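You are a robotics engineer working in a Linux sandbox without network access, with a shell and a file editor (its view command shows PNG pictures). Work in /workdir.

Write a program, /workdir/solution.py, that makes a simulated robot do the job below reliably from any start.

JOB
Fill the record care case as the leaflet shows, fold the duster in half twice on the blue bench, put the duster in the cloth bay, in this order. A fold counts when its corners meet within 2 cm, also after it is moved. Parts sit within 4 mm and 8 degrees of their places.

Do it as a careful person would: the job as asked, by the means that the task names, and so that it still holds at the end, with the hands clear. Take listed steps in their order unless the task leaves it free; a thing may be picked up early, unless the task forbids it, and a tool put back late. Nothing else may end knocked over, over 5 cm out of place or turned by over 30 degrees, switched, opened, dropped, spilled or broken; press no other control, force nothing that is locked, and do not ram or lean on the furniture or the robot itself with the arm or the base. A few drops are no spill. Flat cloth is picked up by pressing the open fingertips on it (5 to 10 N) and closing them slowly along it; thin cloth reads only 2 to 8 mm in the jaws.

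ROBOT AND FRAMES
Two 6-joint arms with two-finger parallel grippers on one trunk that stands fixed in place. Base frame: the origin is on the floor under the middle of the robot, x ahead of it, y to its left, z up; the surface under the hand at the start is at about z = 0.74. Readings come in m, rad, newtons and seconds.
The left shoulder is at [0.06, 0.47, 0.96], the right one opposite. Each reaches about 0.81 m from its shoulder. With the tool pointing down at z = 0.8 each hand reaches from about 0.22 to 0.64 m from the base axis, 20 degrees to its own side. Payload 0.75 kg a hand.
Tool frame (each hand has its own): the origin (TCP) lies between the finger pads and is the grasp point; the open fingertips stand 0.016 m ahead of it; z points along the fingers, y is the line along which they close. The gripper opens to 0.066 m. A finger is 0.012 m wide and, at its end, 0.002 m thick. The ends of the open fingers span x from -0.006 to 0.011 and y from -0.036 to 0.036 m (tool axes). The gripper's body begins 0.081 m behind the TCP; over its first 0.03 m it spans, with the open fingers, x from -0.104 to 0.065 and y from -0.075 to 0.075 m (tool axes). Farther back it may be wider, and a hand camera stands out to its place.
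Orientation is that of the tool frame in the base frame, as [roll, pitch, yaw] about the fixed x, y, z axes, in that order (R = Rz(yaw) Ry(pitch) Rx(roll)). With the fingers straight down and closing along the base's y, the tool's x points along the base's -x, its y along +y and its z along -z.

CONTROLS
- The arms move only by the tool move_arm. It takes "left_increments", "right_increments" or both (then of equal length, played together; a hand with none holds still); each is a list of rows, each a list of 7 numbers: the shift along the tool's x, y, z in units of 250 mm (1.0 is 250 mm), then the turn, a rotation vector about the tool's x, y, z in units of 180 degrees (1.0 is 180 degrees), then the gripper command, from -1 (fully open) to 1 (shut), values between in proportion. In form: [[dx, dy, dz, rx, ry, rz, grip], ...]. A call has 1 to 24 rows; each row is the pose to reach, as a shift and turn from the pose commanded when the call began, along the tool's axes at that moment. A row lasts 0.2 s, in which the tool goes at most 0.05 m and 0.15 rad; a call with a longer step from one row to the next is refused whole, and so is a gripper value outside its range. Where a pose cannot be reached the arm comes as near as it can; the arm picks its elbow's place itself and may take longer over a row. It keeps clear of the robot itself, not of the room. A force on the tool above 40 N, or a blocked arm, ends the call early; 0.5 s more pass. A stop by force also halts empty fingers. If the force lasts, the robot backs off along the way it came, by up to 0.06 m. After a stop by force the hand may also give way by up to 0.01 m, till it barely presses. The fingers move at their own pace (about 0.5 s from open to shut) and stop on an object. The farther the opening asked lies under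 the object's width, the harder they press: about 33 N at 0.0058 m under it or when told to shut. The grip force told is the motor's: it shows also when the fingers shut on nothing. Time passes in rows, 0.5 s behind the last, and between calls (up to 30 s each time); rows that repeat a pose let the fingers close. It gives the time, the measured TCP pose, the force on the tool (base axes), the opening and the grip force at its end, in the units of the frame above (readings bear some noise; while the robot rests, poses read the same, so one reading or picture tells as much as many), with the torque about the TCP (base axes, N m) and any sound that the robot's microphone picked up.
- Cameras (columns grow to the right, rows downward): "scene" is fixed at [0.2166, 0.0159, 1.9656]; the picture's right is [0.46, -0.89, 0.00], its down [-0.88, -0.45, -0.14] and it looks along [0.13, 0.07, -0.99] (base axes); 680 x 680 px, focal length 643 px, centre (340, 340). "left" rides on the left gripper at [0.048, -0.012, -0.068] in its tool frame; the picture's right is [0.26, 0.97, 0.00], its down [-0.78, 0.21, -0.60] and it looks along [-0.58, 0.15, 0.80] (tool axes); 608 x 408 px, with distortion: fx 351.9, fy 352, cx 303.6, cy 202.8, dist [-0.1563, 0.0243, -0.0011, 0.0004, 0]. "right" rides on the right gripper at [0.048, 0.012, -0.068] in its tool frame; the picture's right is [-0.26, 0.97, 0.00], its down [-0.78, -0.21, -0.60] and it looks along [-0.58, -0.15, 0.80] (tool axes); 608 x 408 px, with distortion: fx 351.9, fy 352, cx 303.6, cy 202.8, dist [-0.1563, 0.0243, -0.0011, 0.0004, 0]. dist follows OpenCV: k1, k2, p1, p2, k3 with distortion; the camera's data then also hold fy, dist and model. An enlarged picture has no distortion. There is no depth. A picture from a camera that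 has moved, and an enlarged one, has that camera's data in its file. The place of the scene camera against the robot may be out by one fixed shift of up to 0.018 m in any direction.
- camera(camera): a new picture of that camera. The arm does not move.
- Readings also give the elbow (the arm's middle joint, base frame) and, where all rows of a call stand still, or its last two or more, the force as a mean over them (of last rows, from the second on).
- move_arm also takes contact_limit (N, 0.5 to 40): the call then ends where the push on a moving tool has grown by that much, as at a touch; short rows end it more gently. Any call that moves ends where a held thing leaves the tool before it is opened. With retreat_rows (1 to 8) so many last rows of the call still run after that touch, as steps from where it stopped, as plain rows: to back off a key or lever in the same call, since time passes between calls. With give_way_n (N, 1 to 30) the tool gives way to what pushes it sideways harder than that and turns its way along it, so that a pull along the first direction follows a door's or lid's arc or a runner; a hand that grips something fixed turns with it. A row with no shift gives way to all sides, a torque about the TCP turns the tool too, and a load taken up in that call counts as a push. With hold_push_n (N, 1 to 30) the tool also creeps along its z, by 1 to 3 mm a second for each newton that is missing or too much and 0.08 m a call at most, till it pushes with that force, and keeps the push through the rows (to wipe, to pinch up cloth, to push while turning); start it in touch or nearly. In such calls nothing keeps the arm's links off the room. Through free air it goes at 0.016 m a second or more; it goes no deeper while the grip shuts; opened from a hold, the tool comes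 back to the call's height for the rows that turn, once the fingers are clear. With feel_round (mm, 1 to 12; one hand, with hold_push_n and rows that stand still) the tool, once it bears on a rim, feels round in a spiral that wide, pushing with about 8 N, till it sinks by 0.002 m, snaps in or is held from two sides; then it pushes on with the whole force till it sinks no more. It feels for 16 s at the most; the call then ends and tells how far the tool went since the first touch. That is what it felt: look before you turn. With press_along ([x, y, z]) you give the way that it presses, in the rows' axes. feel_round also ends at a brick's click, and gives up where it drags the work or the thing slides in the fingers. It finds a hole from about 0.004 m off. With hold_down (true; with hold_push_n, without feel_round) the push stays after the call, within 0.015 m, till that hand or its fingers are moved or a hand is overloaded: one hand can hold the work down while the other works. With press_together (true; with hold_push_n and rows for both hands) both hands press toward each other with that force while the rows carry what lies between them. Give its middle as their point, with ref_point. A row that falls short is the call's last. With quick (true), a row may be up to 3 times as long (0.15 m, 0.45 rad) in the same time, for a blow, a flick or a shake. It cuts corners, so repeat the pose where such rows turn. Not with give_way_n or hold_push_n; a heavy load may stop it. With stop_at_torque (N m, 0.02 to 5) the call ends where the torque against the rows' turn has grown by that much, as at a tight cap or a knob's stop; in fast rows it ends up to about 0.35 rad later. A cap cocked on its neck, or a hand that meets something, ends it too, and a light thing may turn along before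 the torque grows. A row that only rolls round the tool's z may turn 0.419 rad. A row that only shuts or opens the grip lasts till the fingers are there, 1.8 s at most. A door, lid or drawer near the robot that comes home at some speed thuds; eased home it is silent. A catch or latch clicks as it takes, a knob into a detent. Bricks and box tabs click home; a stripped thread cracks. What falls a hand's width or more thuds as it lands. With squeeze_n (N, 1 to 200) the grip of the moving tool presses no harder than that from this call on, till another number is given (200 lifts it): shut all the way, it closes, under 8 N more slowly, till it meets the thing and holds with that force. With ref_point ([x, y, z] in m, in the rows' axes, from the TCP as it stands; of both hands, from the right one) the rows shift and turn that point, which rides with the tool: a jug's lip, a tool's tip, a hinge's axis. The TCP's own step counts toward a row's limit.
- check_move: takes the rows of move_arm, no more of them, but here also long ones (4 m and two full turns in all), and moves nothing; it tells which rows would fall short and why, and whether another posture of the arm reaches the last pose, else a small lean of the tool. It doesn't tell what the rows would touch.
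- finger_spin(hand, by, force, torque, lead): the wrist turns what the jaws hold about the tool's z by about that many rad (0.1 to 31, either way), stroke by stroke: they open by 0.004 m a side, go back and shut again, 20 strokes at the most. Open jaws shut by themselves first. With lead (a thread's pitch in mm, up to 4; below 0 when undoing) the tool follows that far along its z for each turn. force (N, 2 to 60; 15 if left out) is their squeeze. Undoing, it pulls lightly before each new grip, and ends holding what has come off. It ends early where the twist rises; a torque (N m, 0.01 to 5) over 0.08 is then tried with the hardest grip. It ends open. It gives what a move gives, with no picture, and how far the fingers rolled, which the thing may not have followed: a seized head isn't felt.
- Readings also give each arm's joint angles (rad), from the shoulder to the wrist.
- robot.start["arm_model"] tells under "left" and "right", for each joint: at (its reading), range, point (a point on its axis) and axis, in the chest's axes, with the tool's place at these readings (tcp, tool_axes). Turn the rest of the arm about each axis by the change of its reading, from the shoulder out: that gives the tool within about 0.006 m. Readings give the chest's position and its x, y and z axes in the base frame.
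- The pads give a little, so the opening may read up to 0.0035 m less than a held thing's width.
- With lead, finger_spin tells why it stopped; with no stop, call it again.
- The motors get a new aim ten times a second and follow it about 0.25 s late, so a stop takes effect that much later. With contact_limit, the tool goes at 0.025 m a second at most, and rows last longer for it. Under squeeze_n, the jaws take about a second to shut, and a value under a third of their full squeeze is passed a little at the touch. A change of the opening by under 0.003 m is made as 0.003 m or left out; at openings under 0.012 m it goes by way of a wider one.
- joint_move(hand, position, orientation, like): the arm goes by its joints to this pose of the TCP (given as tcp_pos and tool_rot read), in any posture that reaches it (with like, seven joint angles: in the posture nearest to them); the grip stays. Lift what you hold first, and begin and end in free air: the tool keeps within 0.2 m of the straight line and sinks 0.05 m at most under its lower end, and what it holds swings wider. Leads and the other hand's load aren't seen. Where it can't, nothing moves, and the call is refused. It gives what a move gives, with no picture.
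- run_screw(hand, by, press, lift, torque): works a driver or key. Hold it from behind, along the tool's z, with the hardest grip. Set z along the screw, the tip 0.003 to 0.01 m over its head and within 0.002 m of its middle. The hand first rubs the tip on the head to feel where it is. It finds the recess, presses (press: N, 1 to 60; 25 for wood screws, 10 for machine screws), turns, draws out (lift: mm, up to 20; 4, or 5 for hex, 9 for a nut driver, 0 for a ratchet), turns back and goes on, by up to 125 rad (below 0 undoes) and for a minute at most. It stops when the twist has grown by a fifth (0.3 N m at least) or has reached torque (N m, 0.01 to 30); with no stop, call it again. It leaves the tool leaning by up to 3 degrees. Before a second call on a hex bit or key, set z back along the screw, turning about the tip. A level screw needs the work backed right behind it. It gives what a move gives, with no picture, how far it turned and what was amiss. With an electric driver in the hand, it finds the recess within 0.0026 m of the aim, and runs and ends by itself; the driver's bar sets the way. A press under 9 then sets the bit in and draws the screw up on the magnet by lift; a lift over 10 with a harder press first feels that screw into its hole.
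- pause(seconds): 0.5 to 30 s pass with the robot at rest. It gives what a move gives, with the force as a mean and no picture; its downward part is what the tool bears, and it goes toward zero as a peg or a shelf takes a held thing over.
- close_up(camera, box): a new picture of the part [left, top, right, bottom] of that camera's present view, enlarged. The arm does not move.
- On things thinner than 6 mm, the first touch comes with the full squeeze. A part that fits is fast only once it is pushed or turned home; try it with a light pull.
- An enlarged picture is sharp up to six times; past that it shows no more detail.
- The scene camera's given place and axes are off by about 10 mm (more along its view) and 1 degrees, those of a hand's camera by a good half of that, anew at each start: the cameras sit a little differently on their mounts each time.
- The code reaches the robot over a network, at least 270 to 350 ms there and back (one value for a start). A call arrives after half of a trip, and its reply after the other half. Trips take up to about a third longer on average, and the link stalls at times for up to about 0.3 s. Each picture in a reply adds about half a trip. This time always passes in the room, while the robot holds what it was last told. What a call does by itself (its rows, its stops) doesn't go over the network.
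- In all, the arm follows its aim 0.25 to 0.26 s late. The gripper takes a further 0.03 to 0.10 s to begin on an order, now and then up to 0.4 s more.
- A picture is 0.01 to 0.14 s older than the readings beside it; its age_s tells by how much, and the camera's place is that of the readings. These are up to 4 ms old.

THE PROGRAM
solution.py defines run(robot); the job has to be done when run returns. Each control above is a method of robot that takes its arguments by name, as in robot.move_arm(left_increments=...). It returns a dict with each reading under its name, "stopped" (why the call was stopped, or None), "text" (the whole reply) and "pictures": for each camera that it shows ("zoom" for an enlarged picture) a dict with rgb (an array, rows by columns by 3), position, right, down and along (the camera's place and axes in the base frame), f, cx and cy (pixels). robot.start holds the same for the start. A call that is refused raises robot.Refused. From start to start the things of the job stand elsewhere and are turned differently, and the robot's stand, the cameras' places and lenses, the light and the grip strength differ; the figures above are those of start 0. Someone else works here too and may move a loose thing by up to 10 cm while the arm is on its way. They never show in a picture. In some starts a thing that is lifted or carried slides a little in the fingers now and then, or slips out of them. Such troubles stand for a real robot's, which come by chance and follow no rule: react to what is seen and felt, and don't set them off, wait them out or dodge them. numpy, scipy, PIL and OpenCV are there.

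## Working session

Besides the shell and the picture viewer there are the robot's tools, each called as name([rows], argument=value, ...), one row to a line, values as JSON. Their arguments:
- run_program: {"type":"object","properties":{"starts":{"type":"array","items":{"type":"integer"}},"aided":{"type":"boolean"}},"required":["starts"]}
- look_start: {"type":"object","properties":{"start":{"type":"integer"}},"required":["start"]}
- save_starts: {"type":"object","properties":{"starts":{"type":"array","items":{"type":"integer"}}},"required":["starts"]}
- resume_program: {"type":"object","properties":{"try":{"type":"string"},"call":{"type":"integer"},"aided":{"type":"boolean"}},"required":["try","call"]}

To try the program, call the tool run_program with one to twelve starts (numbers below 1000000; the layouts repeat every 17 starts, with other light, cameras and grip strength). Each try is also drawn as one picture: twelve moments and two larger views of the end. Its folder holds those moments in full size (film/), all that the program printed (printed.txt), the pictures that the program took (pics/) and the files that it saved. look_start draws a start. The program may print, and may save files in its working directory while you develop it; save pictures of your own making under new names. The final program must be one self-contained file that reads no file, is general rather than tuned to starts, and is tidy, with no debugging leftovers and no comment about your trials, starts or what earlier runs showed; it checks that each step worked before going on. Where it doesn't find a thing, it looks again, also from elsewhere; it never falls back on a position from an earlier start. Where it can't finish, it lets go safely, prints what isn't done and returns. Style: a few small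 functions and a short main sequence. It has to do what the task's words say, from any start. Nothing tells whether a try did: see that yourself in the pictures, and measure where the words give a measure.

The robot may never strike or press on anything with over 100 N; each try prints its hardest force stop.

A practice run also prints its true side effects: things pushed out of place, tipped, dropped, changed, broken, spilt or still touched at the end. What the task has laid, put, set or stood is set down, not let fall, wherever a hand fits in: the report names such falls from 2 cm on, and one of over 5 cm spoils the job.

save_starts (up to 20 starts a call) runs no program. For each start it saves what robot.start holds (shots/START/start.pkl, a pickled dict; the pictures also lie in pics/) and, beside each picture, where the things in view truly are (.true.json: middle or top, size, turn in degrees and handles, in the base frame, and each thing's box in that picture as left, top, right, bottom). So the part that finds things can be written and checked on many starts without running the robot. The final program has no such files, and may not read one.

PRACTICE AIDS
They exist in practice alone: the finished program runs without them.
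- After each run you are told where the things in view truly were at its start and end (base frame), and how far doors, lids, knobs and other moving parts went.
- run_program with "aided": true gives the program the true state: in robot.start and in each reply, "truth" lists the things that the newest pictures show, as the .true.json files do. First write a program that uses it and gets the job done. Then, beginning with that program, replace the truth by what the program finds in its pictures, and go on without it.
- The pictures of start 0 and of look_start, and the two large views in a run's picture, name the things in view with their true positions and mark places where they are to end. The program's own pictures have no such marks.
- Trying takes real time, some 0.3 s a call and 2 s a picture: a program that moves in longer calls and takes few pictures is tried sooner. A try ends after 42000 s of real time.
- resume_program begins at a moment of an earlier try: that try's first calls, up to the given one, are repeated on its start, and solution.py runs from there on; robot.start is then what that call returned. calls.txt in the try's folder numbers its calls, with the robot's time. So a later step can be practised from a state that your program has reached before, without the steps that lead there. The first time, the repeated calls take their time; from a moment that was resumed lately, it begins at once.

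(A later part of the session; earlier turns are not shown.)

```bash
cd /workdir && cat src/25_parts.py src/30_arm.py
```

```text
# ---------------------------------------------------------------- the parts

PAINTS = {  # against the bench, in logarithms: red over green, blue over green, brightness
    "green": (-0.44, -0.75, -0.5), "lime": (0.06, -1.09, 0.3), "steel": (0.01, 0.0, -0.35), "bevel": (0.15, -0.15, 0.2),
    "satin": (0.15, -0.15, 0.46), "black": (0.16, -0.15, -0.75), "gold": (0.41, -1.2, -0.3), "bronze": (0.24, -0.8, -0.7),
    "white": (0.16, -0.19, 0.25), "red": (1.08, -0.2, -0.26), "velvet": (0.5, -0.13, -0.67), "wood": (0.47, -0.37, -0.42),
    "amber": (0.55, -0.45, -0.69), "yellow": (0.31, -0.89, -0.3), "orange": (0.76, -0.74, -0.43), "blue": (-0.31, 0.22, -0.17),
    "paper": (0.2, -0.27, 0.6),
}


class Part:
    """A rectangle of half size core, grown by a radius that changes with height.

    The profile runs from the foot to the top as (radius, height, paint up to there), in mm like core.
    The fingers hold it between the two heights of band; load is its weight in newtons.
    """

    def __init__(self, name, core, band, profile, load=0.3):
        self.name, self.core, self.band, self.load = name, np.array(core) / 1000, np.array(band) / 1000, load
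        steps = np.array([(0, 0)] + [p[:2] for p in profile]) / 1000
        self.radii, self.heights = steps[:, 0], steps[:, 1] + 1e-7 * np.arange(len(steps))
        self.height, self.round = self.heights[-1], not self.core.any()
        self.long = core[0] > core[1]
        self.middle = np.array([0, 0, self.height / 2])
        self.symmetry = 24 if self.round else 4 if core[0] == core[1] else 2
        self.width = 2 * (self.core[1] + self.radius(self.band[1] - 0.003))
        self.size = np.hypot(*self.core) + self.radii.max()
        rings, paints = [steps[0]], []
        for start, end, (_, _, paint) in zip(steps, steps[1:], profile):
            count = int(np.linalg.norm(end - start) / 0.003) + 1
            rings += list(np.linspace(start, end, count + 1)[1:])
            paints += [paint] * count
        turns = (np.arange(48 if self.round else 16) + 0.5) * np.pi / (24 if self.round else 8)
        slants = np.c_[np.cos(turns), np.sin(turns)]
        sides, across = outline(self.core, 0, 0.003)
        points, normals = np.vstack([sides, np.sign(slants) * self.core]), np.vstack([across, slants])
        order = np.argsort(np.arctan2(*(points + 0.001 * normals).T[::-1]))
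        points, normals = points[order], normals[order]
        self.mesh = np.array([lift(points + r * (normals if r >= 0 else points / self.core[1]), z) for r, z in rings])
        self.paints = np.array(paints)

    def sunk(self):
        """What shows of it in its pocket."""
        shown, first = copy(self), np.argmax(self.mesh[:, 0, 2] >= DEPTH)
        shown.mesh, shown.paints = self.mesh[first:], self.paints[first:]
        return shown

    def radius(self, z):
        return np.interp(z, self.heights, self.radii)

    def distance(self, points):
        """About how far points lie outside of it."""
        z = points[..., 2]
        radius = self.radius(np.clip(z, 0.001, self.height - 0.001))
        return np.maximum(outside(self.core, radius, points), np.maximum(-z, z - self.height))

    def unhidden(self, points, eye):
        rays = points[:, None] + unit(eye - points)[:, None] * np.geomspace(0.0012, 0.08, 14)[:, None]
        inside = (outside(self.core, self.radius(rays[..., 2]), rays) < -0.0003) & (rays[..., 2] < self.height - 0.0003)
        return ~(inside & (rays[..., 2] > 0)).any(1)

    def faces(self, eye):
        """For each face of the mesh, the area that it shows to the eye; below zero where it faces away."""
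        beside = np.roll(self.mesh, -1, 1)
        normals = np.cross(beside[1:] - self.mesh[:-1], self.mesh[1:] - beside[:-1]) / 2
        return (unit(eye - self.mesh[:-1]) * normals).sum(-1)

    def edges(self, eye):
        """Its outline and the borders between its paints, as far as the eye sees them."""
        mesh, front = self.mesh, self.faces(eye) > -1e-10
        level = (front[1:] != front[:-1]) | (front[1:] & (self.paints[1:] != self.paints[:-1])[:, None])
        upright = front != np.roll(front, 1, 1)
        start = np.vstack([mesh[1:-1][level], mesh[:-1][upright]])
        end = np.vstack([np.roll(mesh, -1, 1)[1:-1][level], mesh[1:][upright]])
        seen = self.unhidden((start + end) / 2, eye) & (np.linalg.norm(end - start, axis=1) > 0.0005)
        return (start + end)[seen] / 2, unit(end - start)[seen]

    def spots(self, eye, count):
        """Points spread evenly over what the eye sees of it, and their paints."""
        middles = ((self.mesh[:-1] + np.roll(self.mesh, -1, 1)[1:]) / 2).reshape(-1, 3)
        area = np.cumsum(np.maximum(self.faces(eye).ravel(), 0) * self.unhidden(middles, eye))
        chosen = np.searchsorted(area, (np.arange(count) + 0.5) / count * area[-1])
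        return middles[chosen], self.paints[chosen // self.mesh.shape[1]]

    def halo(self, eye):
        """Points that the eye sees just beside it."""
        turns, points = np.linspace(0, 2 * np.pi, 16, endpoint=False), self.mesh.reshape(-1, 3)
        aside = np.c_[np.cos(turns), np.sin(turns)] @ np.linalg.svd([eye - self.middle])[2][1:]
        return points[(points @ aside.T).argmax(0)] + 0.004 * aside

    def stances(self, upright):
        """The ways it can rest on a level surface, with its middle over the origin."""
        tips = [(0, 0, 0)] if upright else [(np.pi / 2, 0, 0), (np.pi, 0, 0)] + [(0, np.pi / 2, 0)] * self.long
        for tip in tips:
            T = pose(turn=tip) @ pose(-self.middle)
            T = raised(T, -apply(T, self.mesh)[..., 2].min())
            span = 2 * np.pi if abs(T[2, 2]) < 0.5 else 2 * np.pi / self.symmetry
            yield from (flat(0, 0, 0, yaw) @ T for yaw in np.arange(0, span, np.pi / 12))


PARTS = [  # in the order of the leaflet
    Part("bubble level", (0, 0), (13, 25), [
        (14, 0, "green"), (14, 25, "green"), (13, 26, "green"), (11, 26.1, "green"), (0, 26.2, "lime")]),
    Part("single adapter", (0, 0), (10.5, 20), [
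        (19, 0, "steel"), (19, 20.3, "steel"), (11, 27.6, "bevel"), (3.6, 27.6, "satin"), (0, 27.6, "black")]),
    Part("record weight", (0, 0), (29, 44), [
        (24.9, 0, "bronze"), (24.9, 20.4, "bronze"), (23.6, 21.6, "gold"), (11, 24.2, "gold"), (11, 35.3, "gold"),
        (13.2, 35.3, "gold"), (14, 36.1, "gold"), (14, 42.8, "gold"), (12.8, 44, "gold"), (0, 44, "gold")], load=4.6),
    Part("spare stylus pod", (13.5, 13.5), (13, 30), [
        (0.7, 0, "white"), (1.5, 0.8, "white"), (1.5, 19.8, "white"), (1.2, 20.6, "red"), (1.2, 30.9, "red"),
        (0.3, 31.8, "red"), (-13, 31.8, "red")]),
    Part("record brush", (42, 12), (13, 26), [
        (3.4, 0, "velvet"), (4.2, 0.8, "velvet"), (4.2, 5.5, "velvet"), (3, 7.5, "velvet"), (4, 10.3, "wood"),
        (4, 25.6, "wood"), (2.9, 28.5, "wood"), (0, 29.6, "wood"), (-11.5, 29.6, "wood")]),
    Part("stylus fluid bottle", (0, 0), (18, 36), [
        (12, 0, "amber"), (12, 15.4, "amber"), (12, 34, "yellow"), (12, 36.1, "amber"), (7.9, 44.8, "amber"),
        (7.9, 61.1, "black"), (7.1, 61.9, "black"), (0, 61.9, "black")]),
    Part("stylus brush", (0, 0), (13, 30), [
        (9, 0, "orange"), (9, 29.6, "orange"), (6, 35.6, "orange"), (5, 35.6, "orange"), (5, 41.7, "black"),
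        (4.3, 42.4, "black"), (0, 42.4, "black")]),
    Part("wash bottle", (0, 0), (42, 65), [
        (17, 0, "blue"), (17, 18.7, "blue"), (17, 55.7, "white"), (17, 65.3, "blue"), (9.5, 74.5, "blue"),
        (8.5, 79.4, "blue"), (9.6, 79.4, "white"), (9.6, 94.8, "white"), (8.6, 95.8, "white"), (0, 95.8, "white")]),
]


def resemblance(view, part, T, shifts=np.zeros((1, 3))):
    """How well the view shows the part's paints, and others beside them, for each shift of T."""
    eye = apply(inv(T), view.T[:3, 3])
    spots, paints = part.spots(eye, 80)
    pixels = view.project(apply(T, np.vstack([spots, part.halo(eye)])) + shifts[:, None])
    tints, seen = view.tints(pixels), view.shows(pixels)
    own = likeness(tints[:, :80], np.array([PAINTS[paint] for paint in paints])) * seen[:, :80]
    beside = np.max([likeness(tints[:, 80:], PAINTS[paint]) for paint in set(part.paints) - {"steel", "black"}], axis=0)
    return own.sum(1) / np.maximum(seen[:, :80].sum(1), 40) - 0.5 * beside.mean(1)


def likeness(tints, paint):
    spread = (0.1, 0.18, 0.45) + np.abs(paint) * (0.14, 0.14, 0)
    return 1 / (1 + (((tints - paint) / spread) ** 2).sum(-1) ** 2)


def support(case, point):
    """Height of what a part would stand on at this point."""
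    local = apply(inv(case), point)
    if outside(CASE, 0, local) > 0:
        return BENCH
    return BENCH + (FLOOR if max(within(shape, local) for shape in (BAY, *POCKETS.values())) > 0 else FOAM)


def search_part(view, part, case, free, upright):
    """Poses at which the view resembles the part, on the free bench or in the case, the best first."""
    cell, found = 0.004, []
    xs, ys = case[0, 3] + np.arange(-0.25, 0.5, cell), case[1, 3] + np.arange(-0.5, 0.6, cell)
    points = lift(grid(xs, ys), BENCH + part.height / 2)
    pixels = view.project(points).reshape(len(xs), len(ys), 2)
    tints = view.tints(pixels)
    paint = np.max([likeness(tints, PAINTS[paint]) for paint in set(part.paints) - {"steel", "black", "white"}], axis=0)
    paint, blur = paint * view.shows(pixels), part.width / cell / 3
    peaks = (cv2.GaussianBlur(paint, (0, 0), blur) - cv2.GaussianBlur(paint, (0, 0), 3 * blur)).ravel() * free(points)
    shifts = lift(grid(*[np.arange(-1, 1.01, 0.125) * (0.012 + part.height / 4)] * 2), 0)
    for _ in range(8 if upright else 4):
        point = points[peaks.argmax()]
        peaks[np.linalg.norm(points - point, axis=1) < 0.03] = -1
        for stance in part.stances(upright):
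            T = flat(point[0], point[1], support(case, point)) @ stance
            scores = resemblance(view, part, T, shifts) * free(point + shifts)
            found.append((scores.max(), pose(shifts[scores.argmax()]) @ T))
    return [T for score, T in sorted(found, key=lambda pair: -pair[0])[:6] if score > 0.25]


def fit_part(view, part, T, shift, tilt=1e-5, rise=1e-5):
    """Refine a part's pose, known to within shift, tilt and rise; also gives how sure that match is."""
    span = shift * view.focal[0] / np.linalg.norm(apply(T, part.middle) - view.T[:3, 3])
    spread = np.array([shift, shift, rise, tilt, tilt, 0.2])
    level = pose(apply(T, part.middle))
    posed = inv(level) @ T

    def edges(eye):
        points, tangents = part.edges(apply(inv(posed), eye))
        return apply(posed, points), tangents @ posed[:3, :3].T

    if part.round and abs(T[2, 2]) > 0.7:
        spread[5] = 1e-5
    level, share, _ = align(view, edges, level, spread, np.geomspace(np.clip(1.5 * span, 4, 40), 2, 7))
    return level @ posed, share + resemblance(view, part, level @ posed)[0]

# ---------------------------------------------------------------- the arms

UPPER, FORE, HAND, CRANK = np.hypot(0.05955, 0.3), 0.3, 0.1997, np.arctan2(0.05955, 0.3)
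OPEN = 0.066
SAFE = BENCH + 0.16
MOUNTS = {"left": pose((0.0476, -0.0125, -0.0677), (-0.5435, -0.4178, 1.2642)),
          "right": pose((0.0475, 0.0125, -0.0668), (-0.4484, -0.5820, 1.7592))}
ERROR_SIGMA = np.repeat([0.015, 0.05, 0.02, 0.02, 0.004, 0.007], 3)


def forward(q):
    """Tool pose from the shoulder for six joint angles."""
    upper = pose(turn=(0, 0, q[0])) @ pose(turn=(0, q[1] + CRANK, 0)) @ pose((0, 0, UPPER), (0, q[2] - CRANK, 0))
    return upper @ pose((0, 0, FORE), (0, 0, q[3])) @ pose(turn=(0, q[4], 0)) @ pose((0, 0, HAND), (0, 0, q[5]))


def backward(T):
    """Joint angles for a tool pose from the shoulder; the elbow stays a little bent where it is out of reach."""
    wrist = T[:3, 3] - HAND * T[:3, 2]
    bend = np.arccos(np.clip((wrist @ wrist - UPPER ** 2 - FORE ** 2) / (2 * UPPER * FORE), -1, 0.96))
    waist = np.arctan2(wrist[1], wrist[0])
    lean = np.arctan2(np.hypot(*wrist[:2]), wrist[2]) - np.arctan2(FORE * np.sin(bend), UPPER + FORE * np.cos(bend))
    M = (pose(turn=(0, 0, waist)) @ pose(turn=(0, lean + bend, 0))).T @ T
    return np.array([waist, lean - CRANK, bend + CRANK, np.arctan2(M[1, 2], M[0, 2]),
                     np.arccos(np.clip(M[2, 2], -1, 1)), np.arctan2(M[2, 1], -M[2, 0])])


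def moments(q, load):
    """Torque on the shoulder from the arm and its load, and on the elbow and the wrist from the load alone."""
    elbow = UPPER * np.sin(q[1] + CRANK)
    wrist, reach = elbow + FORE * np.sin(q[1] + q[2]), np.hypot(*forward(q)[:2, 3])
    return np.array([0, 8 * elbow + 7.9 * wrist + (3.4 + load) * reach, load * (reach - elbow), 0, load * (reach - wrist), 0])


def friction_lead(q, direction, load):
    """How far the joints' aim has to lie from q to hold them there (direction 0) or to move them on (+-1)."""
    torque = moments(q, load)
    sag = (0, 0, 5, 0, 0, 0) + torque * (0, 3.7, 3, 0, 10, 0)
    band = (3, 12.5, 7.5, 1.5, 4.5, 2.5) + torque * (0, 1.2, 0.5, 0, 2, 0)
    return (band * direction - sag) / 1000


def sweep(start, end, pace=1.0):
    """A path on which all joints turn evenly."""
    count = int(np.abs((end - start) / (0.07, 0.1, 0.13, 0.12, 0.12, 0.12)).max() / pace) + 1
    return [start + (end - start) * (k + 1) / count for k in range(count)]


def finger_corners(opening, side):
    """Corners of the wedge that holds one finger, in the tool frame."""
    tip = grid((-0.006, 0.011), (0, 0.003), (0.016,))
    root = grid((-0.031, 0.035), (0, 0.032), (-0.052,))
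    return (np.vstack([tip, root]) + (0, opening / 2, 0)) * (1, side, 1)


class Arm:
    """One arm, moved and read in the room frame."""

    def __init__(self, robot, side):
        self.robot, self.side = robot, side
        self.shoulder = pose(np.add(robot.start["arm_model"][side]["point"][1], robot.start["chest position"]))
        self.errors = np.zeros(18)  # joint offsets, then shift and turn of the arm's foot and of its camera
        self.trim = np.zeros(6)  # what the joints need on top of their lead, as learnt at the present spot
        self.bench = None  # the bench's colour in its camera
        self.grip, self.load = OPEN, 0.0
        self.read(robot.start)
        self.aim = self.told

    def read(self, reply):
        turn = Rotation.from_euler("xyz", reply[self.side + "_tool_rot"]).as_rotvec()
        self.told = pose(reply[self.side + "_tcp_pos"], turn)
        self.opening = reply[self.side + "_opening"]
        self.force = np.array(reply[self.side + "_force"])

    @property
    def q(self):
        return backward(inv(self.shoulder) @ self.told)

    @property
    def T(self):
        return self.place(self.q)

    @property
    def foot(self):
        """The shoulder's place in the room frame."""
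        return self.shoulder @ pose(self.errors[6:9], self.errors[9:12])

    def place(self, q):
        return self.foot @ forward(q + self.errors[:6])

    def joints(self, T):
        return backward(inv(self.foot) @ T) - self.errors[:6]

    def reaches(self, T):
        q = self.joints(T)
        return abs(q[0]) < 1.5 and -0.6 < q[1] < 1.19 and 0.55 < q[2] < 2.65 and abs(q[3]) < 1.7 and 0.3 < q[4] < 2.1 and abs(q[5]) < 2.9

    def eye(self, told):
        """True pose of the hand camera from the pose told with a picture."""
        mount = MOUNTS[self.side]
        q = backward(inv(self.shoulder) @ told @ inv(mount))
        return self.place(q) @ pose(self.errors[12:15], self.errors[15:]) @ mount

    def look(self):
        view = View(self.robot.camera(camera=self.side)["pictures"][self.side])
        self.told = view.told @ inv(MOUNTS[self.side])
        view.T, view.bench = self.eye(view.told), view.bench if self.bench is None else self.bench
        for side in (-1, 1):
            corners = finger_corners(self.opening, side)
            share = np.linspace(0, 1, 8)[:, None, None, None]
            points = (corners[:4, None] * (1 - share) + corners[None, 4:] * share).reshape(-1, 3)
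            pixels = view.project(apply(self.T, points)).astype(np.int32)
            cv2.fillConvexPoly(view.hidden, cv2.convexHull(pixels), 1)
        return view

    def jump(self, T):
        """Go through free air by the robot's own planning, which also sets the aim anew."""
        self.aim = self.shoulder @ forward(self.joints(T))
        angles = Rotation.from_matrix(self.aim[:3, :3]).as_euler("xyz")
        check([self], self.robot.joint_move(hand=self.side, position=self.aim[:3, 3].tolist(), orientation=angles.tolist()))

    def row(self, aim):
        return [*(twist(inv(self.aim) @ aim) / np.repeat([0.25, np.pi], 3)).tolist(), float(1 - 2 * self.grip / OPEN)]

    def lead(self, q, direction):
        return q + friction_lead(q, direction, self.load) + self.trim

    def leads(self, path, rest):
        """Joint aims that lead each joint along a path against its friction; at rest the lead is taken off."""
        steps = np.diff([self.q] + path, axis=0)
        steps += 0.3 * (path[-1] - self.q) * (len(path) < 9)
        aims = [self.lead(q, np.clip(step / 0.0008, -1, 1)) for q, step in zip(path, steps)]
        return aims + [aims[-1]] * 2 + [self.lead(path[-1], 0)] if rest else aims

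    def follow(self, path, rest=True):
        play({self: self.leads(path, rest)})

    def line(self, start, goal, step):
        gap = twist(inv(start) @ goal)
        count = int(max(np.linalg.norm(gap[:3]) / step, np.linalg.norm(gap[3:]) / 0.11)) + 1
        return [self.joints(blend(start, goal, (k + 1) / count)) for k in range(count)]

    def move(self, *goals, step=0.03, rest=True):
        """Go straight from pose to pose."""
        self.follow([q for leg in zip((self.T, *goals), goals) for q in self.line(*leg, step)], rest)

    def lower(self, start, goal, step=0.002):
        """Come from start to goal in one steady move, as small corrections stick and jump; gives what it is off."""
        self.follow(self.line(self.T, start, 0.008) + self.line(start, goal, step))
        return (self.T - goal)[:3, 3]

    def settle(self, start, goal, tolerance, tries=3):
        """Come down like that through free air, learning the joints' friction, till it ends near enough."""
        for _ in range(tries):
            off = self.lower(start, goal, 0.003)
            self.trim = self.trim + np.clip(0.6 * (self.joints(goal) - self.q), -0.006, 0.006)
            if np.linalg.norm(off * (1, 1, 0.6)) < tolerance:
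                return

    def swing(self, goal):
        """Go to a pose high above the bench by turning all joints evenly."""
        self.follow(sweep(self.q, self.joints(goal)))

    def stay(self, grips, **options):
        """Keep the aim while the jaws go through these openings."""
        self.grip = grips[-1]
        rows = [[0.0] * 6 + [float(1 - 2 * grip / OPEN)] for grip in grips]
        check([self], self.robot.move_arm(**{self.side + "_increments": rows}, **options))

    def parking(self):
        out = np.sign(self.shoulder[1, 3])
        return tool(self.shoulder[:3, 3] + (0.2, 0.24 * out, 0.04), 0.6 * out)


def check(arms, reply):
    """Take the readings of a call. One that ended early leaves the arms resting where they got to."""
    for arm in arms:
        arm.read(reply)
    if reply["stopped"] or "out of reach" in reply["text"]:
        for arm in arms:
            arm.aim = arm.shoulder @ forward(arm.lead(arm.q, 0))
        raise Retry(reply["stopped"] or "out of reach")


def play(aims):
    """Play each arm's list of joint aims as rows, all in step."""
    rows = {arm: [arm.aim] for arm in aims}
    for angles in zip(*aims.values()):
        legs = {arm: (rows[arm][-1], arm.shoulder @ forward(q)) for arm, q in zip(aims, angles)}
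        steps = np.array([twist(inv(start) @ end) for start, end in legs.values()]).reshape(-1, 2, 3)
        count = int((np.linalg.norm(steps, axis=-1) / (0.047, 0.14)).max()) + 1
        for arm, leg in legs.items():
            rows[arm] += [blend(*leg, (k + 1) / count) for k in range(count)]
    for first in range(1, max(map(len, rows.values()), default=0), 24):
        batch = {arm: poses[first:first + 24] for arm, poses in rows.items()}
        check(batch, arm.robot.move_arm(**{arm.side + "_increments": [arm.row(T) for T in batch[arm]] for arm in batch}))
        for arm in batch:
            arm.aim = batch[arm][-1]


def viewpoints(arm, case, count):
    """Poses from which the hand camera sees the case, as unlike in their joint angles as can be."""
    mount, options = MOUNTS[arm.side][:3, 3], []
    middle, sight = apply(case, (0, -0.07, FOAM)), unit(np.array([-0.42, mount[1], 0.9]))
    for yaw, tilt, roll in product(np.radians(np.arange(-120, 121, 10)), np.arange(-0.45, 0.7, 0.18), (-0.35, 0, 0.35)):
        turned = tool((0, 0, 0), yaw, tilt) @ pose(turn=roll * sight)
        for distance in np.arange(0.22, 0.8, 0.06):
            T = pose(middle - apply(turned, mount + distance * sight)) @ turned
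            if 0.25 < T[0, 3] < middle[0] + 0.1 and SAFE < T[2, 3] < SAFE + 0.2 and arm.reaches(T):
                options.append((distance + 0.1 * abs(tilt + 0.2), T))
    if len(options) < count:
        raise Unfinished("the %s hand has no view of the case" % arm.side)
    options.sort(key=lambda option: option[0])
    poses = [T for cost, T in options if cost < options[0][0] + 0.18]
    angles, chosen = np.array([arm.joints(T) for T in poses]) * (2, 3, 2, 1.5, 1.5, 0.6), [0]
    while len(chosen) < count:
        chosen.append(np.linalg.norm(angles[:, None] - angles[chosen], axis=-1).min(1).argmax())
    order = [chosen.pop(0)]
    while chosen:
        order.append(chosen.pop(np.linalg.norm(angles[chosen] - angles[order[-1]], axis=1).argmin()))
    return [poses[k] for k in order]


def solve_errors(arm, case, sightings):
    """Set the arm's errors to those that best explain how its camera saw the case."""
    def misfit(errors):
        arm.errors = errors
        gaps = [root @ twist(inv(arm.eye(told) @ seen) @ case) for told, seen, root in sightings]
        return np.r_[np.ravel(gaps), errors / ERROR_SIGMA]

    arm.errors = least_squares(misfit, arm.errors, loss="soft_l1", f_scale=3, x_scale=ERROR_SIGMA, max_nfev=12).x


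def sight_case(view, guess):
    """The case as the camera sees it, with the weight of that sighting; None if it is not found."""
    seen, share, information = fit_case(view, guess)
    if share < 0.7:
        return None
    spread = np.linalg.inv(information + np.eye(6)) + np.diag(np.repeat([1.5e-4, 4e-4], 3) ** 2)
    return view.told, inv(view.T) @ seen, np.linalg.cholesky(np.linalg.inv(spread)).T


def calibrate(arm, case, count=8):
    """Find the arm's errors from pictures of the case."""
    views, sightings = [], []
    for T in viewpoints(arm, case, count):
        arm.swing(T)
        views.append(arm.look())
        guess = case if len(sightings) > 2 else match_case(views[-1], case[:2, 3], 0.09, heading(case) + np.arange(-0.2, 0.21, 0.05))
        sightings += filter(None, [sight_case(views[-1], guess)])
        if sightings:
            solve_errors(arm, case, sightings)
    for view in views:
        view.T = arm.eye(view.told)
    sightings = list(filter(None, [sight_case(view, case) for view in views]))
    if len(sightings) < 5:
        raise Unfinished("the %s hand's camera did not find the case" % arm.side)
    solve_errors(arm, case, sightings)
    arm.bench = np.median([view.bench for view in views], axis=0)
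```

```bash
cd /workdir && cat src/35_scene.py src/40_plan.py
```

```text
# ---------------------------------------------------------------- what stands where

SURE, LIKELY = 1.1, 0.85  # least match for a part to count as seen: anywhere, and where it is expected
UPRIGHT = np.cos(np.radians(8))


def hide(view, points, hidden=1):
    """Mark what lies in and just round these points' outline as not seen, or as seen."""
    pixels = np.clip(view.project(points.reshape(-1, 3)), -3000, 3000).astype(np.int32)
    hull = cv2.convexHull(pixels)
    cv2.fillConvexPoly(view.hidden, hull, hidden)
    cv2.polylines(view.hidden, [hull], True, hidden, 5 if hidden else 13)


def without(view, places):
    """A copy of the view in which these parts are blanked out."""
    other = copy(view)
    other.hidden = view.hidden.copy()
    for part, T in places.items():
        hide(other, apply(T, part.mesh))
    return other


def blue_map(view, xs, ys):
    """Where the view shows the bare bench, on a grid."""
    pixels = view.project(lift(grid(xs, ys), BENCH)).reshape(len(xs), len(ys), 2)
    return ((np.abs(view.tints(pixels)) < (0.08, 0.08, 0.4)).all(-1) & view.shows(pixels)).astype(np.uint8)


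def bench_edge(view, case):
    """How far ahead of the robot the bench begins."""
    xs = np.arange(0.1, 0.5, 0.002)
    blue = cv2.morphologyEx(blue_map(view, xs, case[1, 3] + np.arange(-0.2, 0.7, 0.004)), cv2.MORPH_OPEN, np.ones((7, 5)))
    return np.quantile(xs[blue.argmax(0)][blue.any(0)], 0.7)


class Scene:
    """The case, the parts and the leaflet, as the fixed camera shows them once it is levelled on the case."""

    def __init__(self, robot):
        self.robot, self.places = robot, {}
        self.whole = View(robot.camera(camera="scene")["pictures"]["scene"])
        guess = match_case(self.whole, (0.45, -0.1), 0.45, np.radians(np.arange(-180, 180, 4)))
        view = self.zoom(guess[:3, 3], 0.23)
        seen, share, _ = fit_case(view, guess, sigma=(0.02, 0.02, 0.02, 0.02, 0.02, 0.1))
        if share < 0.6:
            raise Unfinished("the case was not found")
        self.case = flat(seen[0, 3], seen[1, 3], BENCH, heading(seen))
        self.whole.T = self.case @ inv(seen) @ view.T
        self.edge = bench_edge(self.whole, self.case)

    def zoom(self, point, half):
        """An enlarged picture of what lies within half of a point."""
        size = np.array(self.whole.rgb.shape[1::-1])
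        reach = min(half * self.whole.focal[0] / np.linalg.norm(point - self.whole.T[:3, 3]), size.min() / 2 - 2)
        middle = np.clip(self.whole.project(np.asarray(point)), reach, size - reach)
        box = np.r_[middle - reach, middle + reach].round().astype(int).tolist()
        view = View(self.robot.close_up(camera="scene", box=box)["pictures"]["zoom"])
        view.T = self.whole.T
        return view

    def pocket(self, part):
        return self.case @ flat(*POCKETS[part.name][0], FLOOR, np.pi / 2)

    def seated(self, part):
        if part not in self.places:
            return False
        off = inv(self.pocket(part)) @ self.places[part]
        return np.linalg.norm(off[:3, 3]) < 0.0035 and off[2, 2] > UPRIGHT and (part.round or np.cos(part.symmetry * heading(off)) > 0.85)

    def find_case(self, view):
        """Follow the case if it has been moved, with the parts in it."""
        planar, before = (0.01, 0.01, 1e-5, 1e-5, 1e-5, 0.05), self.case
        case, share, _ = fit_case(without(view, self.places), before, planar, (6, 4, 2.5, 1.5))
        if share < 0.6:
            guess = match_case(view, before[:2, 3], 0.16, heading(before) + np.radians(np.arange(-60, 61, 3)))
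            case, share, _ = fit_case(view, guess, planar)
        if share < 0.4:
            raise Unfinished("the case was not found")
        self.case = case
        for part, T in self.places.items():
            if support(before, T[:3, 3]) > BENCH:
                self.places[part] = case @ inv(before) @ T

    def find_leaflet(self, view):
        """The outline of the leaflet on the bench: the largest patch of paper beyond the case."""
        cell, self.leaflet = 0.004, None
        xs, ys = np.arange(0.3, 1.0, cell), self.case[1, 3] + np.arange(-0.6, 0.6, cell)
        points = lift(grid(xs, ys), BENCH)
        pixels = view.project(points).reshape(len(xs), len(ys), 2)
        tints = view.tints(pixels)
        paper = (tints[..., 2] > 0.25) & (np.abs(tints[..., :2] - (0.2, -0.25)) < (0.1, 0.15)).all(-1) & view.shows(pixels)
        paper &= (outside(CASE, 0.04, apply(inv(self.case), points)) > 0).reshape(paper.shape)
        paper = cv2.morphologyEx(paper.astype(np.uint8), cv2.MORPH_CLOSE, np.ones((3, 3)))
        cv2.drawContours(paper, cv2.findContours(paper, cv2.RETR_EXTERNAL, cv2.CHAIN_APPROX_NONE)[0], -1, 1, -1)
        paper = cv2.morphologyEx(paper, cv2.MORPH_OPEN, cv2.getStructuringElement(cv2.MORPH_ELLIPSE, (13, 13)))
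        patches = cv2.findContours(paper, cv2.RETR_EXTERNAL, cv2.CHAIN_APPROX_NONE)[0]
        if patches:
            self.leaflet = ConvexHull(max(patches, key=cv2.contourArea)[:, 0, ::-1] * cell + (xs[0], ys[0])).equations

    def find_bare(self, view):
        """Spots with nothing but blue bench round them."""
        cell = 0.004
        xs, ys = np.arange(0.2, 0.75, cell), self.case[1, 3] + np.arange(-0.5, 0.5, cell)
        blue = cv2.erode(blue_map(view, xs, ys), np.ones((21, 21)), borderValue=0)
        self.bare = lift(grid(xs[::6], ys[::6]), BENCH)[blue[::6, ::6].ravel() > 0]

    def off_leaflet(self, points):
        return np.ones(len(points)) if self.leaflet is None else (lift(points[:, :2], 1) @ self.leaflet.T).max(1)

    def find_part(self, view, part):
        """Its pose, looked for where it was, then upright elsewhere, then toppled; None if it is not seen."""
        others = {other: T for other, T in self.places.items() if other is not part}

        def free(points):
            gaps = [np.linalg.norm(points[:, :2] - apply(T, other.middle)[:2], axis=1) - 0.015 for other, T in others.items()]
            return np.min(gaps + [self.off_leaflet(points)], axis=0) > 0

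        def fit(T):
            sunk = T[2, 2] > UPRIGHT and within(TRAY, apply(inv(self.case), T[:3, 3])) > 0 and T[2, 3] < BENCH + FOAM - 0.003
            return fit_part(view, part.sunk() if sunk else part, T, 0.003 if sunk else 0.006)

        fits = [fit(self.places[part])] if part in self.places else []
        for upright in (True, False):
            if not any(match > SURE for _, match in fits):
                fits += map(fit, search_part(view, part, self.case, free, upright))
        T, match = max(fits, key=lambda pair: pair[1], default=(None, 0))
        expected = part in self.places and np.linalg.norm((T - self.places[part])[:3, 3]) < 0.008
        return T if match > (LIKELY if expected else SURE) else None

    def find_parts(self, view, parts):
        """Note where these parts are; gives those that the view does not show."""
        missing = []
        for part in parts:
            T = self.find_part(view, part)
            if T is None:
                missing.append(part)
            else:
                self.places[part] = T
        return missing

    def clearance(self, points, ignore=()):
        """The least distance from these points to the case's walls, the leaflet and the parts."""
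        local = apply(inv(self.case), points)
        walls = np.max([outside(CASE, 0, local), within(TRAY, local), within(BAY, local), local[:, 2] - RIM], axis=0)
        gaps = [walls.min(), (self.off_leaflet(points) + 0.3 * local[:, 2]).min() - 0.008]
        return min(gaps + [part.distance(apply(inv(T), points)).min() for part, T in self.places.items() if part not in ignore])


# ---------------------------------------------------------------- planning a move

EASE = 0.003  # how far each finger opens to let go
PAD = np.array([0.0025, 0, 0.016])  # between the fingertips
BODY = np.vstack([  # the undersides of the rail, the motor and the camera, in the tool frame
    grid(np.linspace(-0.03, 0.034, 7), np.linspace(-0.075, 0.075, 15), [-0.065]),
    grid(np.linspace(-0.105, -0.04, 7), np.linspace(-0.075, 0.075, 15), [-0.081]),
    grid([-0.105, 0.065], np.linspace(-0.075, 0.075, 15), [-0.081, -0.11]),
    grid([0.045, 0.056, 0.067], np.linspace(-0.025, 0.025, 5), [-0.066])])


@cache
def hand_points(opening):
    """Points all over the gripper, in the tool frame."""
    points = [BODY]
    for share in np.linspace(0, 1, 11) ** 1.3:
        half = np.array([0.0085 + 0.0215 * share, 0.0015 + 0.0125 * share])
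        ring = np.vstack([outline(half, 0, 0.007)[0], grid((-1, 1), (-1, 1)) * half]) + (PAD[0], opening / 2 + half[1])
        points += [lift(ring * (1, side), PAD[2] - 0.061 * share) for side in (-1, 1)]
    return np.vstack(points)


def hand_room(scene, T, opening, part):
    """How far the gripper at T stays from everything but this part."""
    points = apply(T, hand_points(round(opening, 3)))
    return min(scene.clearance(points, [part]), points[:len(BODY), 2].min() - BENCH - FLOOR)


def crowding(room):
    return np.inf if room < 0.0015 else 60 * max(0.009 - room, 0) + 2 * max(0.03 - room, 0)


def strain(arm, T):
    """How awkward it is for the arm to work at T and above it."""
    if not (arm.reaches(T) and arm.reaches(raised(T, 0.05))):
        return np.inf
    q = arm.joints(T)
    return 0.1 * q[3] ** 2 + 0.02 * q[5] ** 2 + max(0.95 - q[2], 0) + max(0.7 - q[2], 0) + max(0.6 - q[4], 0)


def effort(arm, T, part):
    """How hard it is for the shoulder to lift the part at T."""
    torque = moments(arm.joints(T) + arm.errors[:6], part.load)[1]
    return np.inf if torque > 11.2 else max(torque - 10.2, 0)


Grasp = namedtuple("Grasp", "cost arm T opening held")  # held: the part in the tool frame once the jaws are shut
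Move = namedtuple("Move", "cost part grasp goal put")  # put: the step that takes it to its goal


def grasp_pose(part, place, yaw, tilt, along, low):
    """Tool pose with the fingertips no lower than low over the part's foot."""
    touch = min(0.008, (part.band[1] - low) / 2)
    height = low + touch * np.cos(tilt) + 0.0085 * abs(np.sin(tilt))
    return tool(apply(place, (along, 0, height)), yaw, tilt) @ pose((0, 0, touch) - PAD)


def grasps(scene, arms, part, direct, lifting=True):
    """The ways to take a part where it stands, the best first. As they shut, the jaws turn it by the skew."""
    place, found = scene.places[part], []
    alongs = (0, -0.014, 0.014, -0.027, 0.027) if part.long else (0,)
    skews = (0,) if part.round else (0, -0.15, 0.15) if direct else (0, -0.15, 0.15, -0.3, 0.3, -0.45, 0.45)
    low = part.band[0] if direct or part.band[0] > 0.015 else part.band[0] - 0.005
    for arm, turn, along, skew in product(arms, range(part.symmetry), alongs, skews):
        yaw, known = heading(place) + 2 * np.pi * turn / part.symmetry, len(found)
        for tilt in np.arange(0, 0.5 if direct else 0.92, 0.06):
            T = grasp_pose(part, place, yaw + skew, tilt, along, low)
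            cost = strain(arm, T) + tilt + 1.2 * abs(skew) + 10 * abs(along) + (effort(arm, T, part) if lifting else 0)
            for gap in (0.009, 0.0055) if cost < np.inf and len(found) < known + 6 else ():
                opening = min(part.width / np.cos(skew) + 0.035 * abs(np.tan(skew)) + 2 * gap, OPEN)
                room = hand_room(scene, T, opening, part)
                if room > 0.003:
                    held = inv(grasp_pose(part, place, yaw, tilt, along, low)) @ place
                    found.append(Grasp(cost + crowding(room) + 40 * (0.009 - gap), arm, T, opening, held))
    return sorted(found, key=lambda grasp: grasp.cost)


def best_move(scene, part, options, goals, limit, put):
    """The best grasp and pose to set the part down at, below a limit of cost; goals are pairs of cost and pose."""
    best = Move(limit, part, None, None, put)
    for grasp, (cost, goal) in product(options[:40], goals):
        cost += grasp.cost
        if cost < best.cost and np.linalg.norm(goal[:2, 3] - grasp.arm.foot[:2, 3]) < 0.76:
            T = goal @ inv(grasp.held)
            cost += strain(grasp.arm, T) + effort(grasp.arm, T, part)
            cost += crowding(hand_room(scene, T, part.width + 2 * EASE, part)) if cost < best.cost else 0
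            best = Move(cost, part, grasp, goal, put) if cost < best.cost else best
    return best


def best_drag(scene, arms, part):
    """The best way to slide a part that is too heavy to lift where it stands toward the arm."""
    place, best = scene.places[part], Move(-0.008, part, None, None, drag)
    body = apply(place, part.mesh[:, ::3].reshape(-1, 3))
    for grasp, angle in product(grasps(scene, arms, part, False, False)[:24], np.arange(-1.2, 1.21, 0.15)):
        inward = np.r_[grasp.arm.foot[:2, 3] - place[:2, 3], 0]
        awkward = 0.005 * grasp.cost + 0.02 * max(1 - grasp.arm.joints(grasp.T)[2], 0)
        for length in np.arange(0.01, 0.2, 0.01):
            shift = pose(apply(flat(0, 0, 0, angle), length * unit(inward)))
            room = min(hand_room(scene, shift @ grasp.T, part.width + 2 * EASE, part), scene.clearance(apply(shift, body), [part]) - 0.004)
            if room < 0.006 or not grasp.arm.reaches(shift @ grasp.T):
                break
            awkward = max(awkward, 0.012 - room)
            cost = awkward + 0.05 * length + max(np.linalg.norm(inward - shift[:3, 3]), 0.56) - np.linalg.norm(inward)
            best = Move(cost, part, grasp, shift @ place, drag) if cost < best.cost else best
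    return best


def turned(place, count):
    return [place @ flat(0, 0, 0, 2 * np.pi * k / count) for k in range(count)]


def resting_places(scene, arms, part):
    """Free places in the bay and on the bench, cheapest where the arm next to the pockets can take the part well."""
    shoulder = min((arm.foot[:2, 3] for arm in arms), key=lambda s: np.linalg.norm(s - scene.pocket(part)[:2, 3]))
    bay = apply(scene.case, lift(grid(*[np.linspace(-0.054, 0.054, 5)] * 2) + BAY[0], FLOOR))
    spots, in_bay = [], within(BAY, apply(inv(scene.case), scene.places[part][:3, 3])) > 0
    for spot in scene.bare if in_bay else np.vstack([bay, scene.bare]):
        room = scene.clearance(spot[None] + (0, 0, 0.005), [part]) - part.size
        far = np.linalg.norm(spot[:2] - shoulder)
        way = np.linalg.norm(spot[:2] - scene.places[part][:2, 3])
        if room > 0.012 and way > 0.04 and 0.33 < far < 0.65:
            spots.append((8 * max(0.05 - room, 0) + 6 * max(far - 0.54, 0) + way + 0.3 * (spot[2] > BENCH), spot))
    return [(cost, T) for cost, spot in sorted(spots, key=lambda spot: spot[0]) for T in turned(pose(spot), 18)]


def in_the_way(scene, arms, part):
    """The loose part that stands most in the way: of the best grasp on this one, or else in the bay."""
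    alone = copy(scene)
    alone.places = {other: T for other, T in scene.places.items() if other is part or scene.seated(other)}
    options, others = grasps(alone, arms, part, False, False), set(scene.places) - set(alone.places)
    if not (options and others):
        raise Unfinished("the %s is out of reach" % part.name)
    needed = apply(scene.case, [(*BAY[0], RIM)]) if grasps(scene, arms, part, False) else apply(options[0].T, hand_points(OPEN))
    return min(others, key=lambda other: other.distance(apply(inv(scene.places[other]), needed)).min())


def plan_move(scene, arms, part):
    """The next move: the part to its pocket, else to a better place, else one that is in its way to another place."""
    pockets = [(0, T) for T in turned(scene.pocket(part), part.symmetry)]
    direct = best_move(scene, part, grasps(scene, arms, part, True), pockets, np.inf, insert)
    for _ in range(3):
        if direct.cost < 1.0:
            return direct
        moves = [best_drag(scene, arms, part)] if part.load > 2 and support(scene.case, scene.places[part][:3, 3]) == BENCH else []
        moves += [best_move(scene, part, grasps(scene, arms, part, False), resting_places(scene, arms, part), direct.cost - 0.5, set_down), direct]
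        for move in moves:
            if move.grasp:
                return move
        part = in_the_way(scene, arms, part)
    raise Unfinished("there is no room for the hand at the %s" % part.name)
```

```bash
cd /workdir && cat src/50_pack.py
```

```text
# ---------------------------------------------------------------- packing the case

SLIDE = 0.02  # room under a carried part, as it may slide down in the fingers


def travel(scene, arm, goal, part=None, held=None):
    """Go to a pose, up, across and down, no higher than it takes to pass over everything."""
    points = hand_points(round(arm.grip if part is None else part.width, 3))
    if part is not None:
        points = np.vstack([points, apply(held, part.mesh[::2, ::3]).reshape(-1, 3)])
    start, pace, arm.trim = arm.T, 1 / (1 + 0.5 * arm.load), np.zeros(6)
    room = 0.012 if part is None else SLIDE
    for level in BENCH + np.arange(0.015, 0.25, 0.012):
        ends = [raised(T, max(level - apply(T, points)[:, 2].min(), 0)) for T in (start, goal)]
        path = sweep(*map(arm.joints, ends), pace)
        between = [arm.place(q) for q in np.linspace(arm.joints(ends[0]), path[-1], int(3 * len(path) * pace) + 2)]
        if all(scene.clearance(cloud, [part]) > room and cloud[:, 2].min() > BENCH + room for cloud in (apply(T, points) for T in between)):
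            break
    arm.follow(arm.line(start, ends[0], 0.015 * pace) + path + arm.line(ends[1], goal, 0.015 * pace))


def park(scene, arm):
    travel(scene, arm, arm.parking())


def survey(scene, arms):
    """Look where everything stands; what the fixed camera does not show is looked for with the hands' cameras."""
    view = scene.zoom(apply(scene.case, (0.15, 0, 0)), 0.38)
    scene.find_case(view)
    scene.find_leaflet(view)
    scene.find_bare(view)
    missing = scene.find_parts(view, PARTS)
    if missing:
        raise Unfinished("the %s was not found" % missing[0].name)


def see_part(scene, arm, part, guess):
    """The part on its surface as the hand camera sees it now."""
    T, match = fit_part(arm.look(), part, guess, 0.004, rise=0.001)
    if match < LIKELY or np.linalg.norm(T[:3, 3] - guess[:3, 3]) > 0.008:
        raise Retry("the %s is not where it was" % part.name)
    return T


def see_held(view, arm, part, held):
    """The part in the tool frame, also where it has slid up or down in the fingers."""
    view, points = without(view, {}), apply(held, part.mesh).reshape(-1, 3)
    hide(view, apply(arm.T, points[np.abs(points[:, 1]) < part.width / 2 + 0.002]), 0)
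    tilt = 0.06 if part.long else 0.015
    steady = fit_part(view, part, arm.T @ held, 0.002, tilt, rise=0.001)
    slides = [fit_part(view, part, raised(arm.T @ held, z), 0.0015, tilt, rise=0.003) for z in np.arange(-0.02, 0.01, 0.004)]
    slid = max(slides, key=lambda fit: fit[1])
    return inv(arm.T) @ (slid if slid[1] > steady[1] + 0.15 else steady)[0]


def see_case(scene, view, guess, places):
    """The case as the hand camera sees it now, if enough of it shows beside these parts."""
    view = without(view, places)
    if len(edge_pixels(view, case_edges, guess)[0]) < 60:
        return guess
    case, share, _ = fit_case(view, guess, (0.003, 0.003, 0.002, 0.006, 0.006, 0.01), (12, 8, 5, 3, 2, 2))
    if share < 0.5:
        raise Retry("the case is not where it was")
    return case


def take(scene, part, grasp):
    """Shut the jaws on a part, looking at it again on the way."""
    arm, place = grasp.arm, scene.places[part]
    relative, arm.grip = inv(place) @ grasp.T, grasp.opening
    rise = apply(place, part.mesh)[..., 2].max() + 0.012 - apply(grasp.T, hand_points(OPEN))[:, 2].min()
    backs = [pose(rise * (np.array([0, 0, 1]) - share * np.r_[grasp.T[:2, 2], 0])) for share in (1, 0.5, 0)]
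    back = max(backs, key=lambda back: min(hand_room(scene, blend(np.eye(4), back, k) @ grasp.T, grasp.opening, part) for k in (0.3, 0.6, 1)).clip(max=0.007))
    travel(scene, arm, back @ grasp.T)
    seen = see_part(scene, arm, part, place)
    T = raised(seen, place[2, 3] - seen[2, 3]) @ relative
    arm.settle(back @ T, blend(np.eye(4), back, 0.7) @ T, 0.002)
    arm.settle(blend(np.eye(4), back, 0.7) @ T, T, 0.0018)
    arm.stay([part.width + 0.004, 0, 0, 0])
    if abs(arm.opening - part.width) > 0.005:
        raise Retry("the jaws missed the %s" % part.name)
    arm.load = part.load
    return inv(arm.T) @ T @ grasp.held


def let_go(scene, arm, part):
    arm.load = 0.0
    arm.follow([arm.q])
    arm.stay([part.width + 2 * EASE] * 3)
    arm.move(raised(arm.T, 0.035), step=0.008)


def set_down(scene, arm, part, held, goal):
    """Stand the held part on the bench or in the bay."""
    travel(scene, arm, raised(goal, SLIDE) @ inv(held), part, held)
    T = goal @ inv(see_held(arm.look(), arm, part, held))
    arm.lower(raised(T, 0.012), raised(T, -0.001))
    scene.places[part] = goal
    let_go(scene, arm, part)


def drag(scene, arm, part, held, goal):
    """Slide the held part over the bench."""
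    arm.load = part.load / 2
    try:
        arm.move(pose(np.r_[(goal - arm.T @ held)[:2, 3], 0]) @ arm.T, step=0.004)
    finally:
        scene.places[part] = arm.T @ held
    let_go(scene, arm, part)


def nearest_turn(part, goal, T):
    """The goal, turned about its axis as much like T as the part's shape allows."""
    turn, step = heading(inv(goal) @ T), 2 * np.pi / part.symmetry
    return goal @ flat(0, 0, 0, turn if part.round else step * np.round(turn / step))


def shifted(T, ahead, aside, up):
    """The tool pose T shifted on the level, across and along its closing line, and up."""
    left = unit(T[:3, 1] * (1, 1, 0))
    return pose(ahead * np.cross(left, (0, 0, 1)) + aside * left + (0, 0, up)) @ T


def sink(arm, T, bottom):
    """Lower a part into its pocket, from where T has it on the floor; tells whether it went in.

    One that catches with its edge tips in; it is then pushed on toward its lower end.
    """
    if arm.lower(raised(T, DEPTH + 0.01), raised(T, DEPTH - 0.0055))[2] > 0.003:
        return False
    return any(arm.lower(shifted(T, ahead, 0, DEPTH - 0.0055 + abs(ahead)), shifted(T, ahead / 2, 0, bottom))[2] < 0.0035
               for ahead in (0, 0.0025, -0.0025))


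def insert(scene, arm, part, held, goal):
    """Bring the held part over its pocket by what the hand camera sees, and feel round till it goes in."""
    case, local = scene.case, inv(scene.case) @ goal
    others = {other: inv(case) @ T for other, T in scene.places.items() if other is not part}
    travel(scene, arm, raised(goal, DEPTH + SLIDE) @ inv(held), part, held)
    for ahead, aside in np.array([(3, 0), (11, 0), (-6, 0), (3, 9), (3, -9), (3, 0), (19, 0), (-14, 0)]) / 10000:
        view = arm.look()
        held = see_held(view, arm, part, held)
        case = see_case(scene, view, case, {**{other: case @ T for other, T in others.items()}, part: arm.T @ held})
        T = shifted(nearest_turn(part, case @ local, arm.T @ held) @ inv(held), ahead, aside, 0)
        arm.settle(raised(T, DEPTH + 0.015), raised(T, DEPTH + 0.004), 0.0006)
        tips = apply(inv(case) @ T, hand_points(round(part.width, 3)))[:, 2].min()
        if sink(arm, T, max(FOAM + 0.0005 - tips, -0.001)):
            scene.places[part] = goal
            return let_go(scene, arm, part)
        arm.move(raised(T, DEPTH + 0.012), step=0.004)
    raise Retry("the %s does not go in" % part.name)


def withdraw(scene, arm, part, held):
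    """After a step has failed: stand a part that is still held where it was, and park the hand."""
    if held is not None and abs(arm.opening - part.width) < 0.005:
        T = scene.places[part] @ inv(held)
        if np.linalg.norm((arm.T - T)[:2, 3]) > 0.008:
            travel(scene, arm, raised(T, SLIDE), part, held)
        arm.move(T, step=0.003)
    let_go(scene, arm, part)
    park(scene, arm)
    arm.jump(arm.parking())


def pack(scene, arms):
    """Put the parts in their pockets, in the order of the leaflet."""
    for _ in range(40):
        survey(scene, arms)
        waiting = [part for part in PARTS if not scene.seated(part)]
        if not waiting:
            return
        move, held = plan_move(scene, arms, waiting[0]), None
        try:
            held = take(scene, move.part, move.grasp)
            move.put(scene, move.grasp.arm, move.part, held, move.goal)
            park(scene, move.grasp.arm)
        except Retry:
            withdraw(scene, move.grasp.arm, move.part, held)
    raise Unfinished("the %s is not in its pocket" % waiting[0].name)
```

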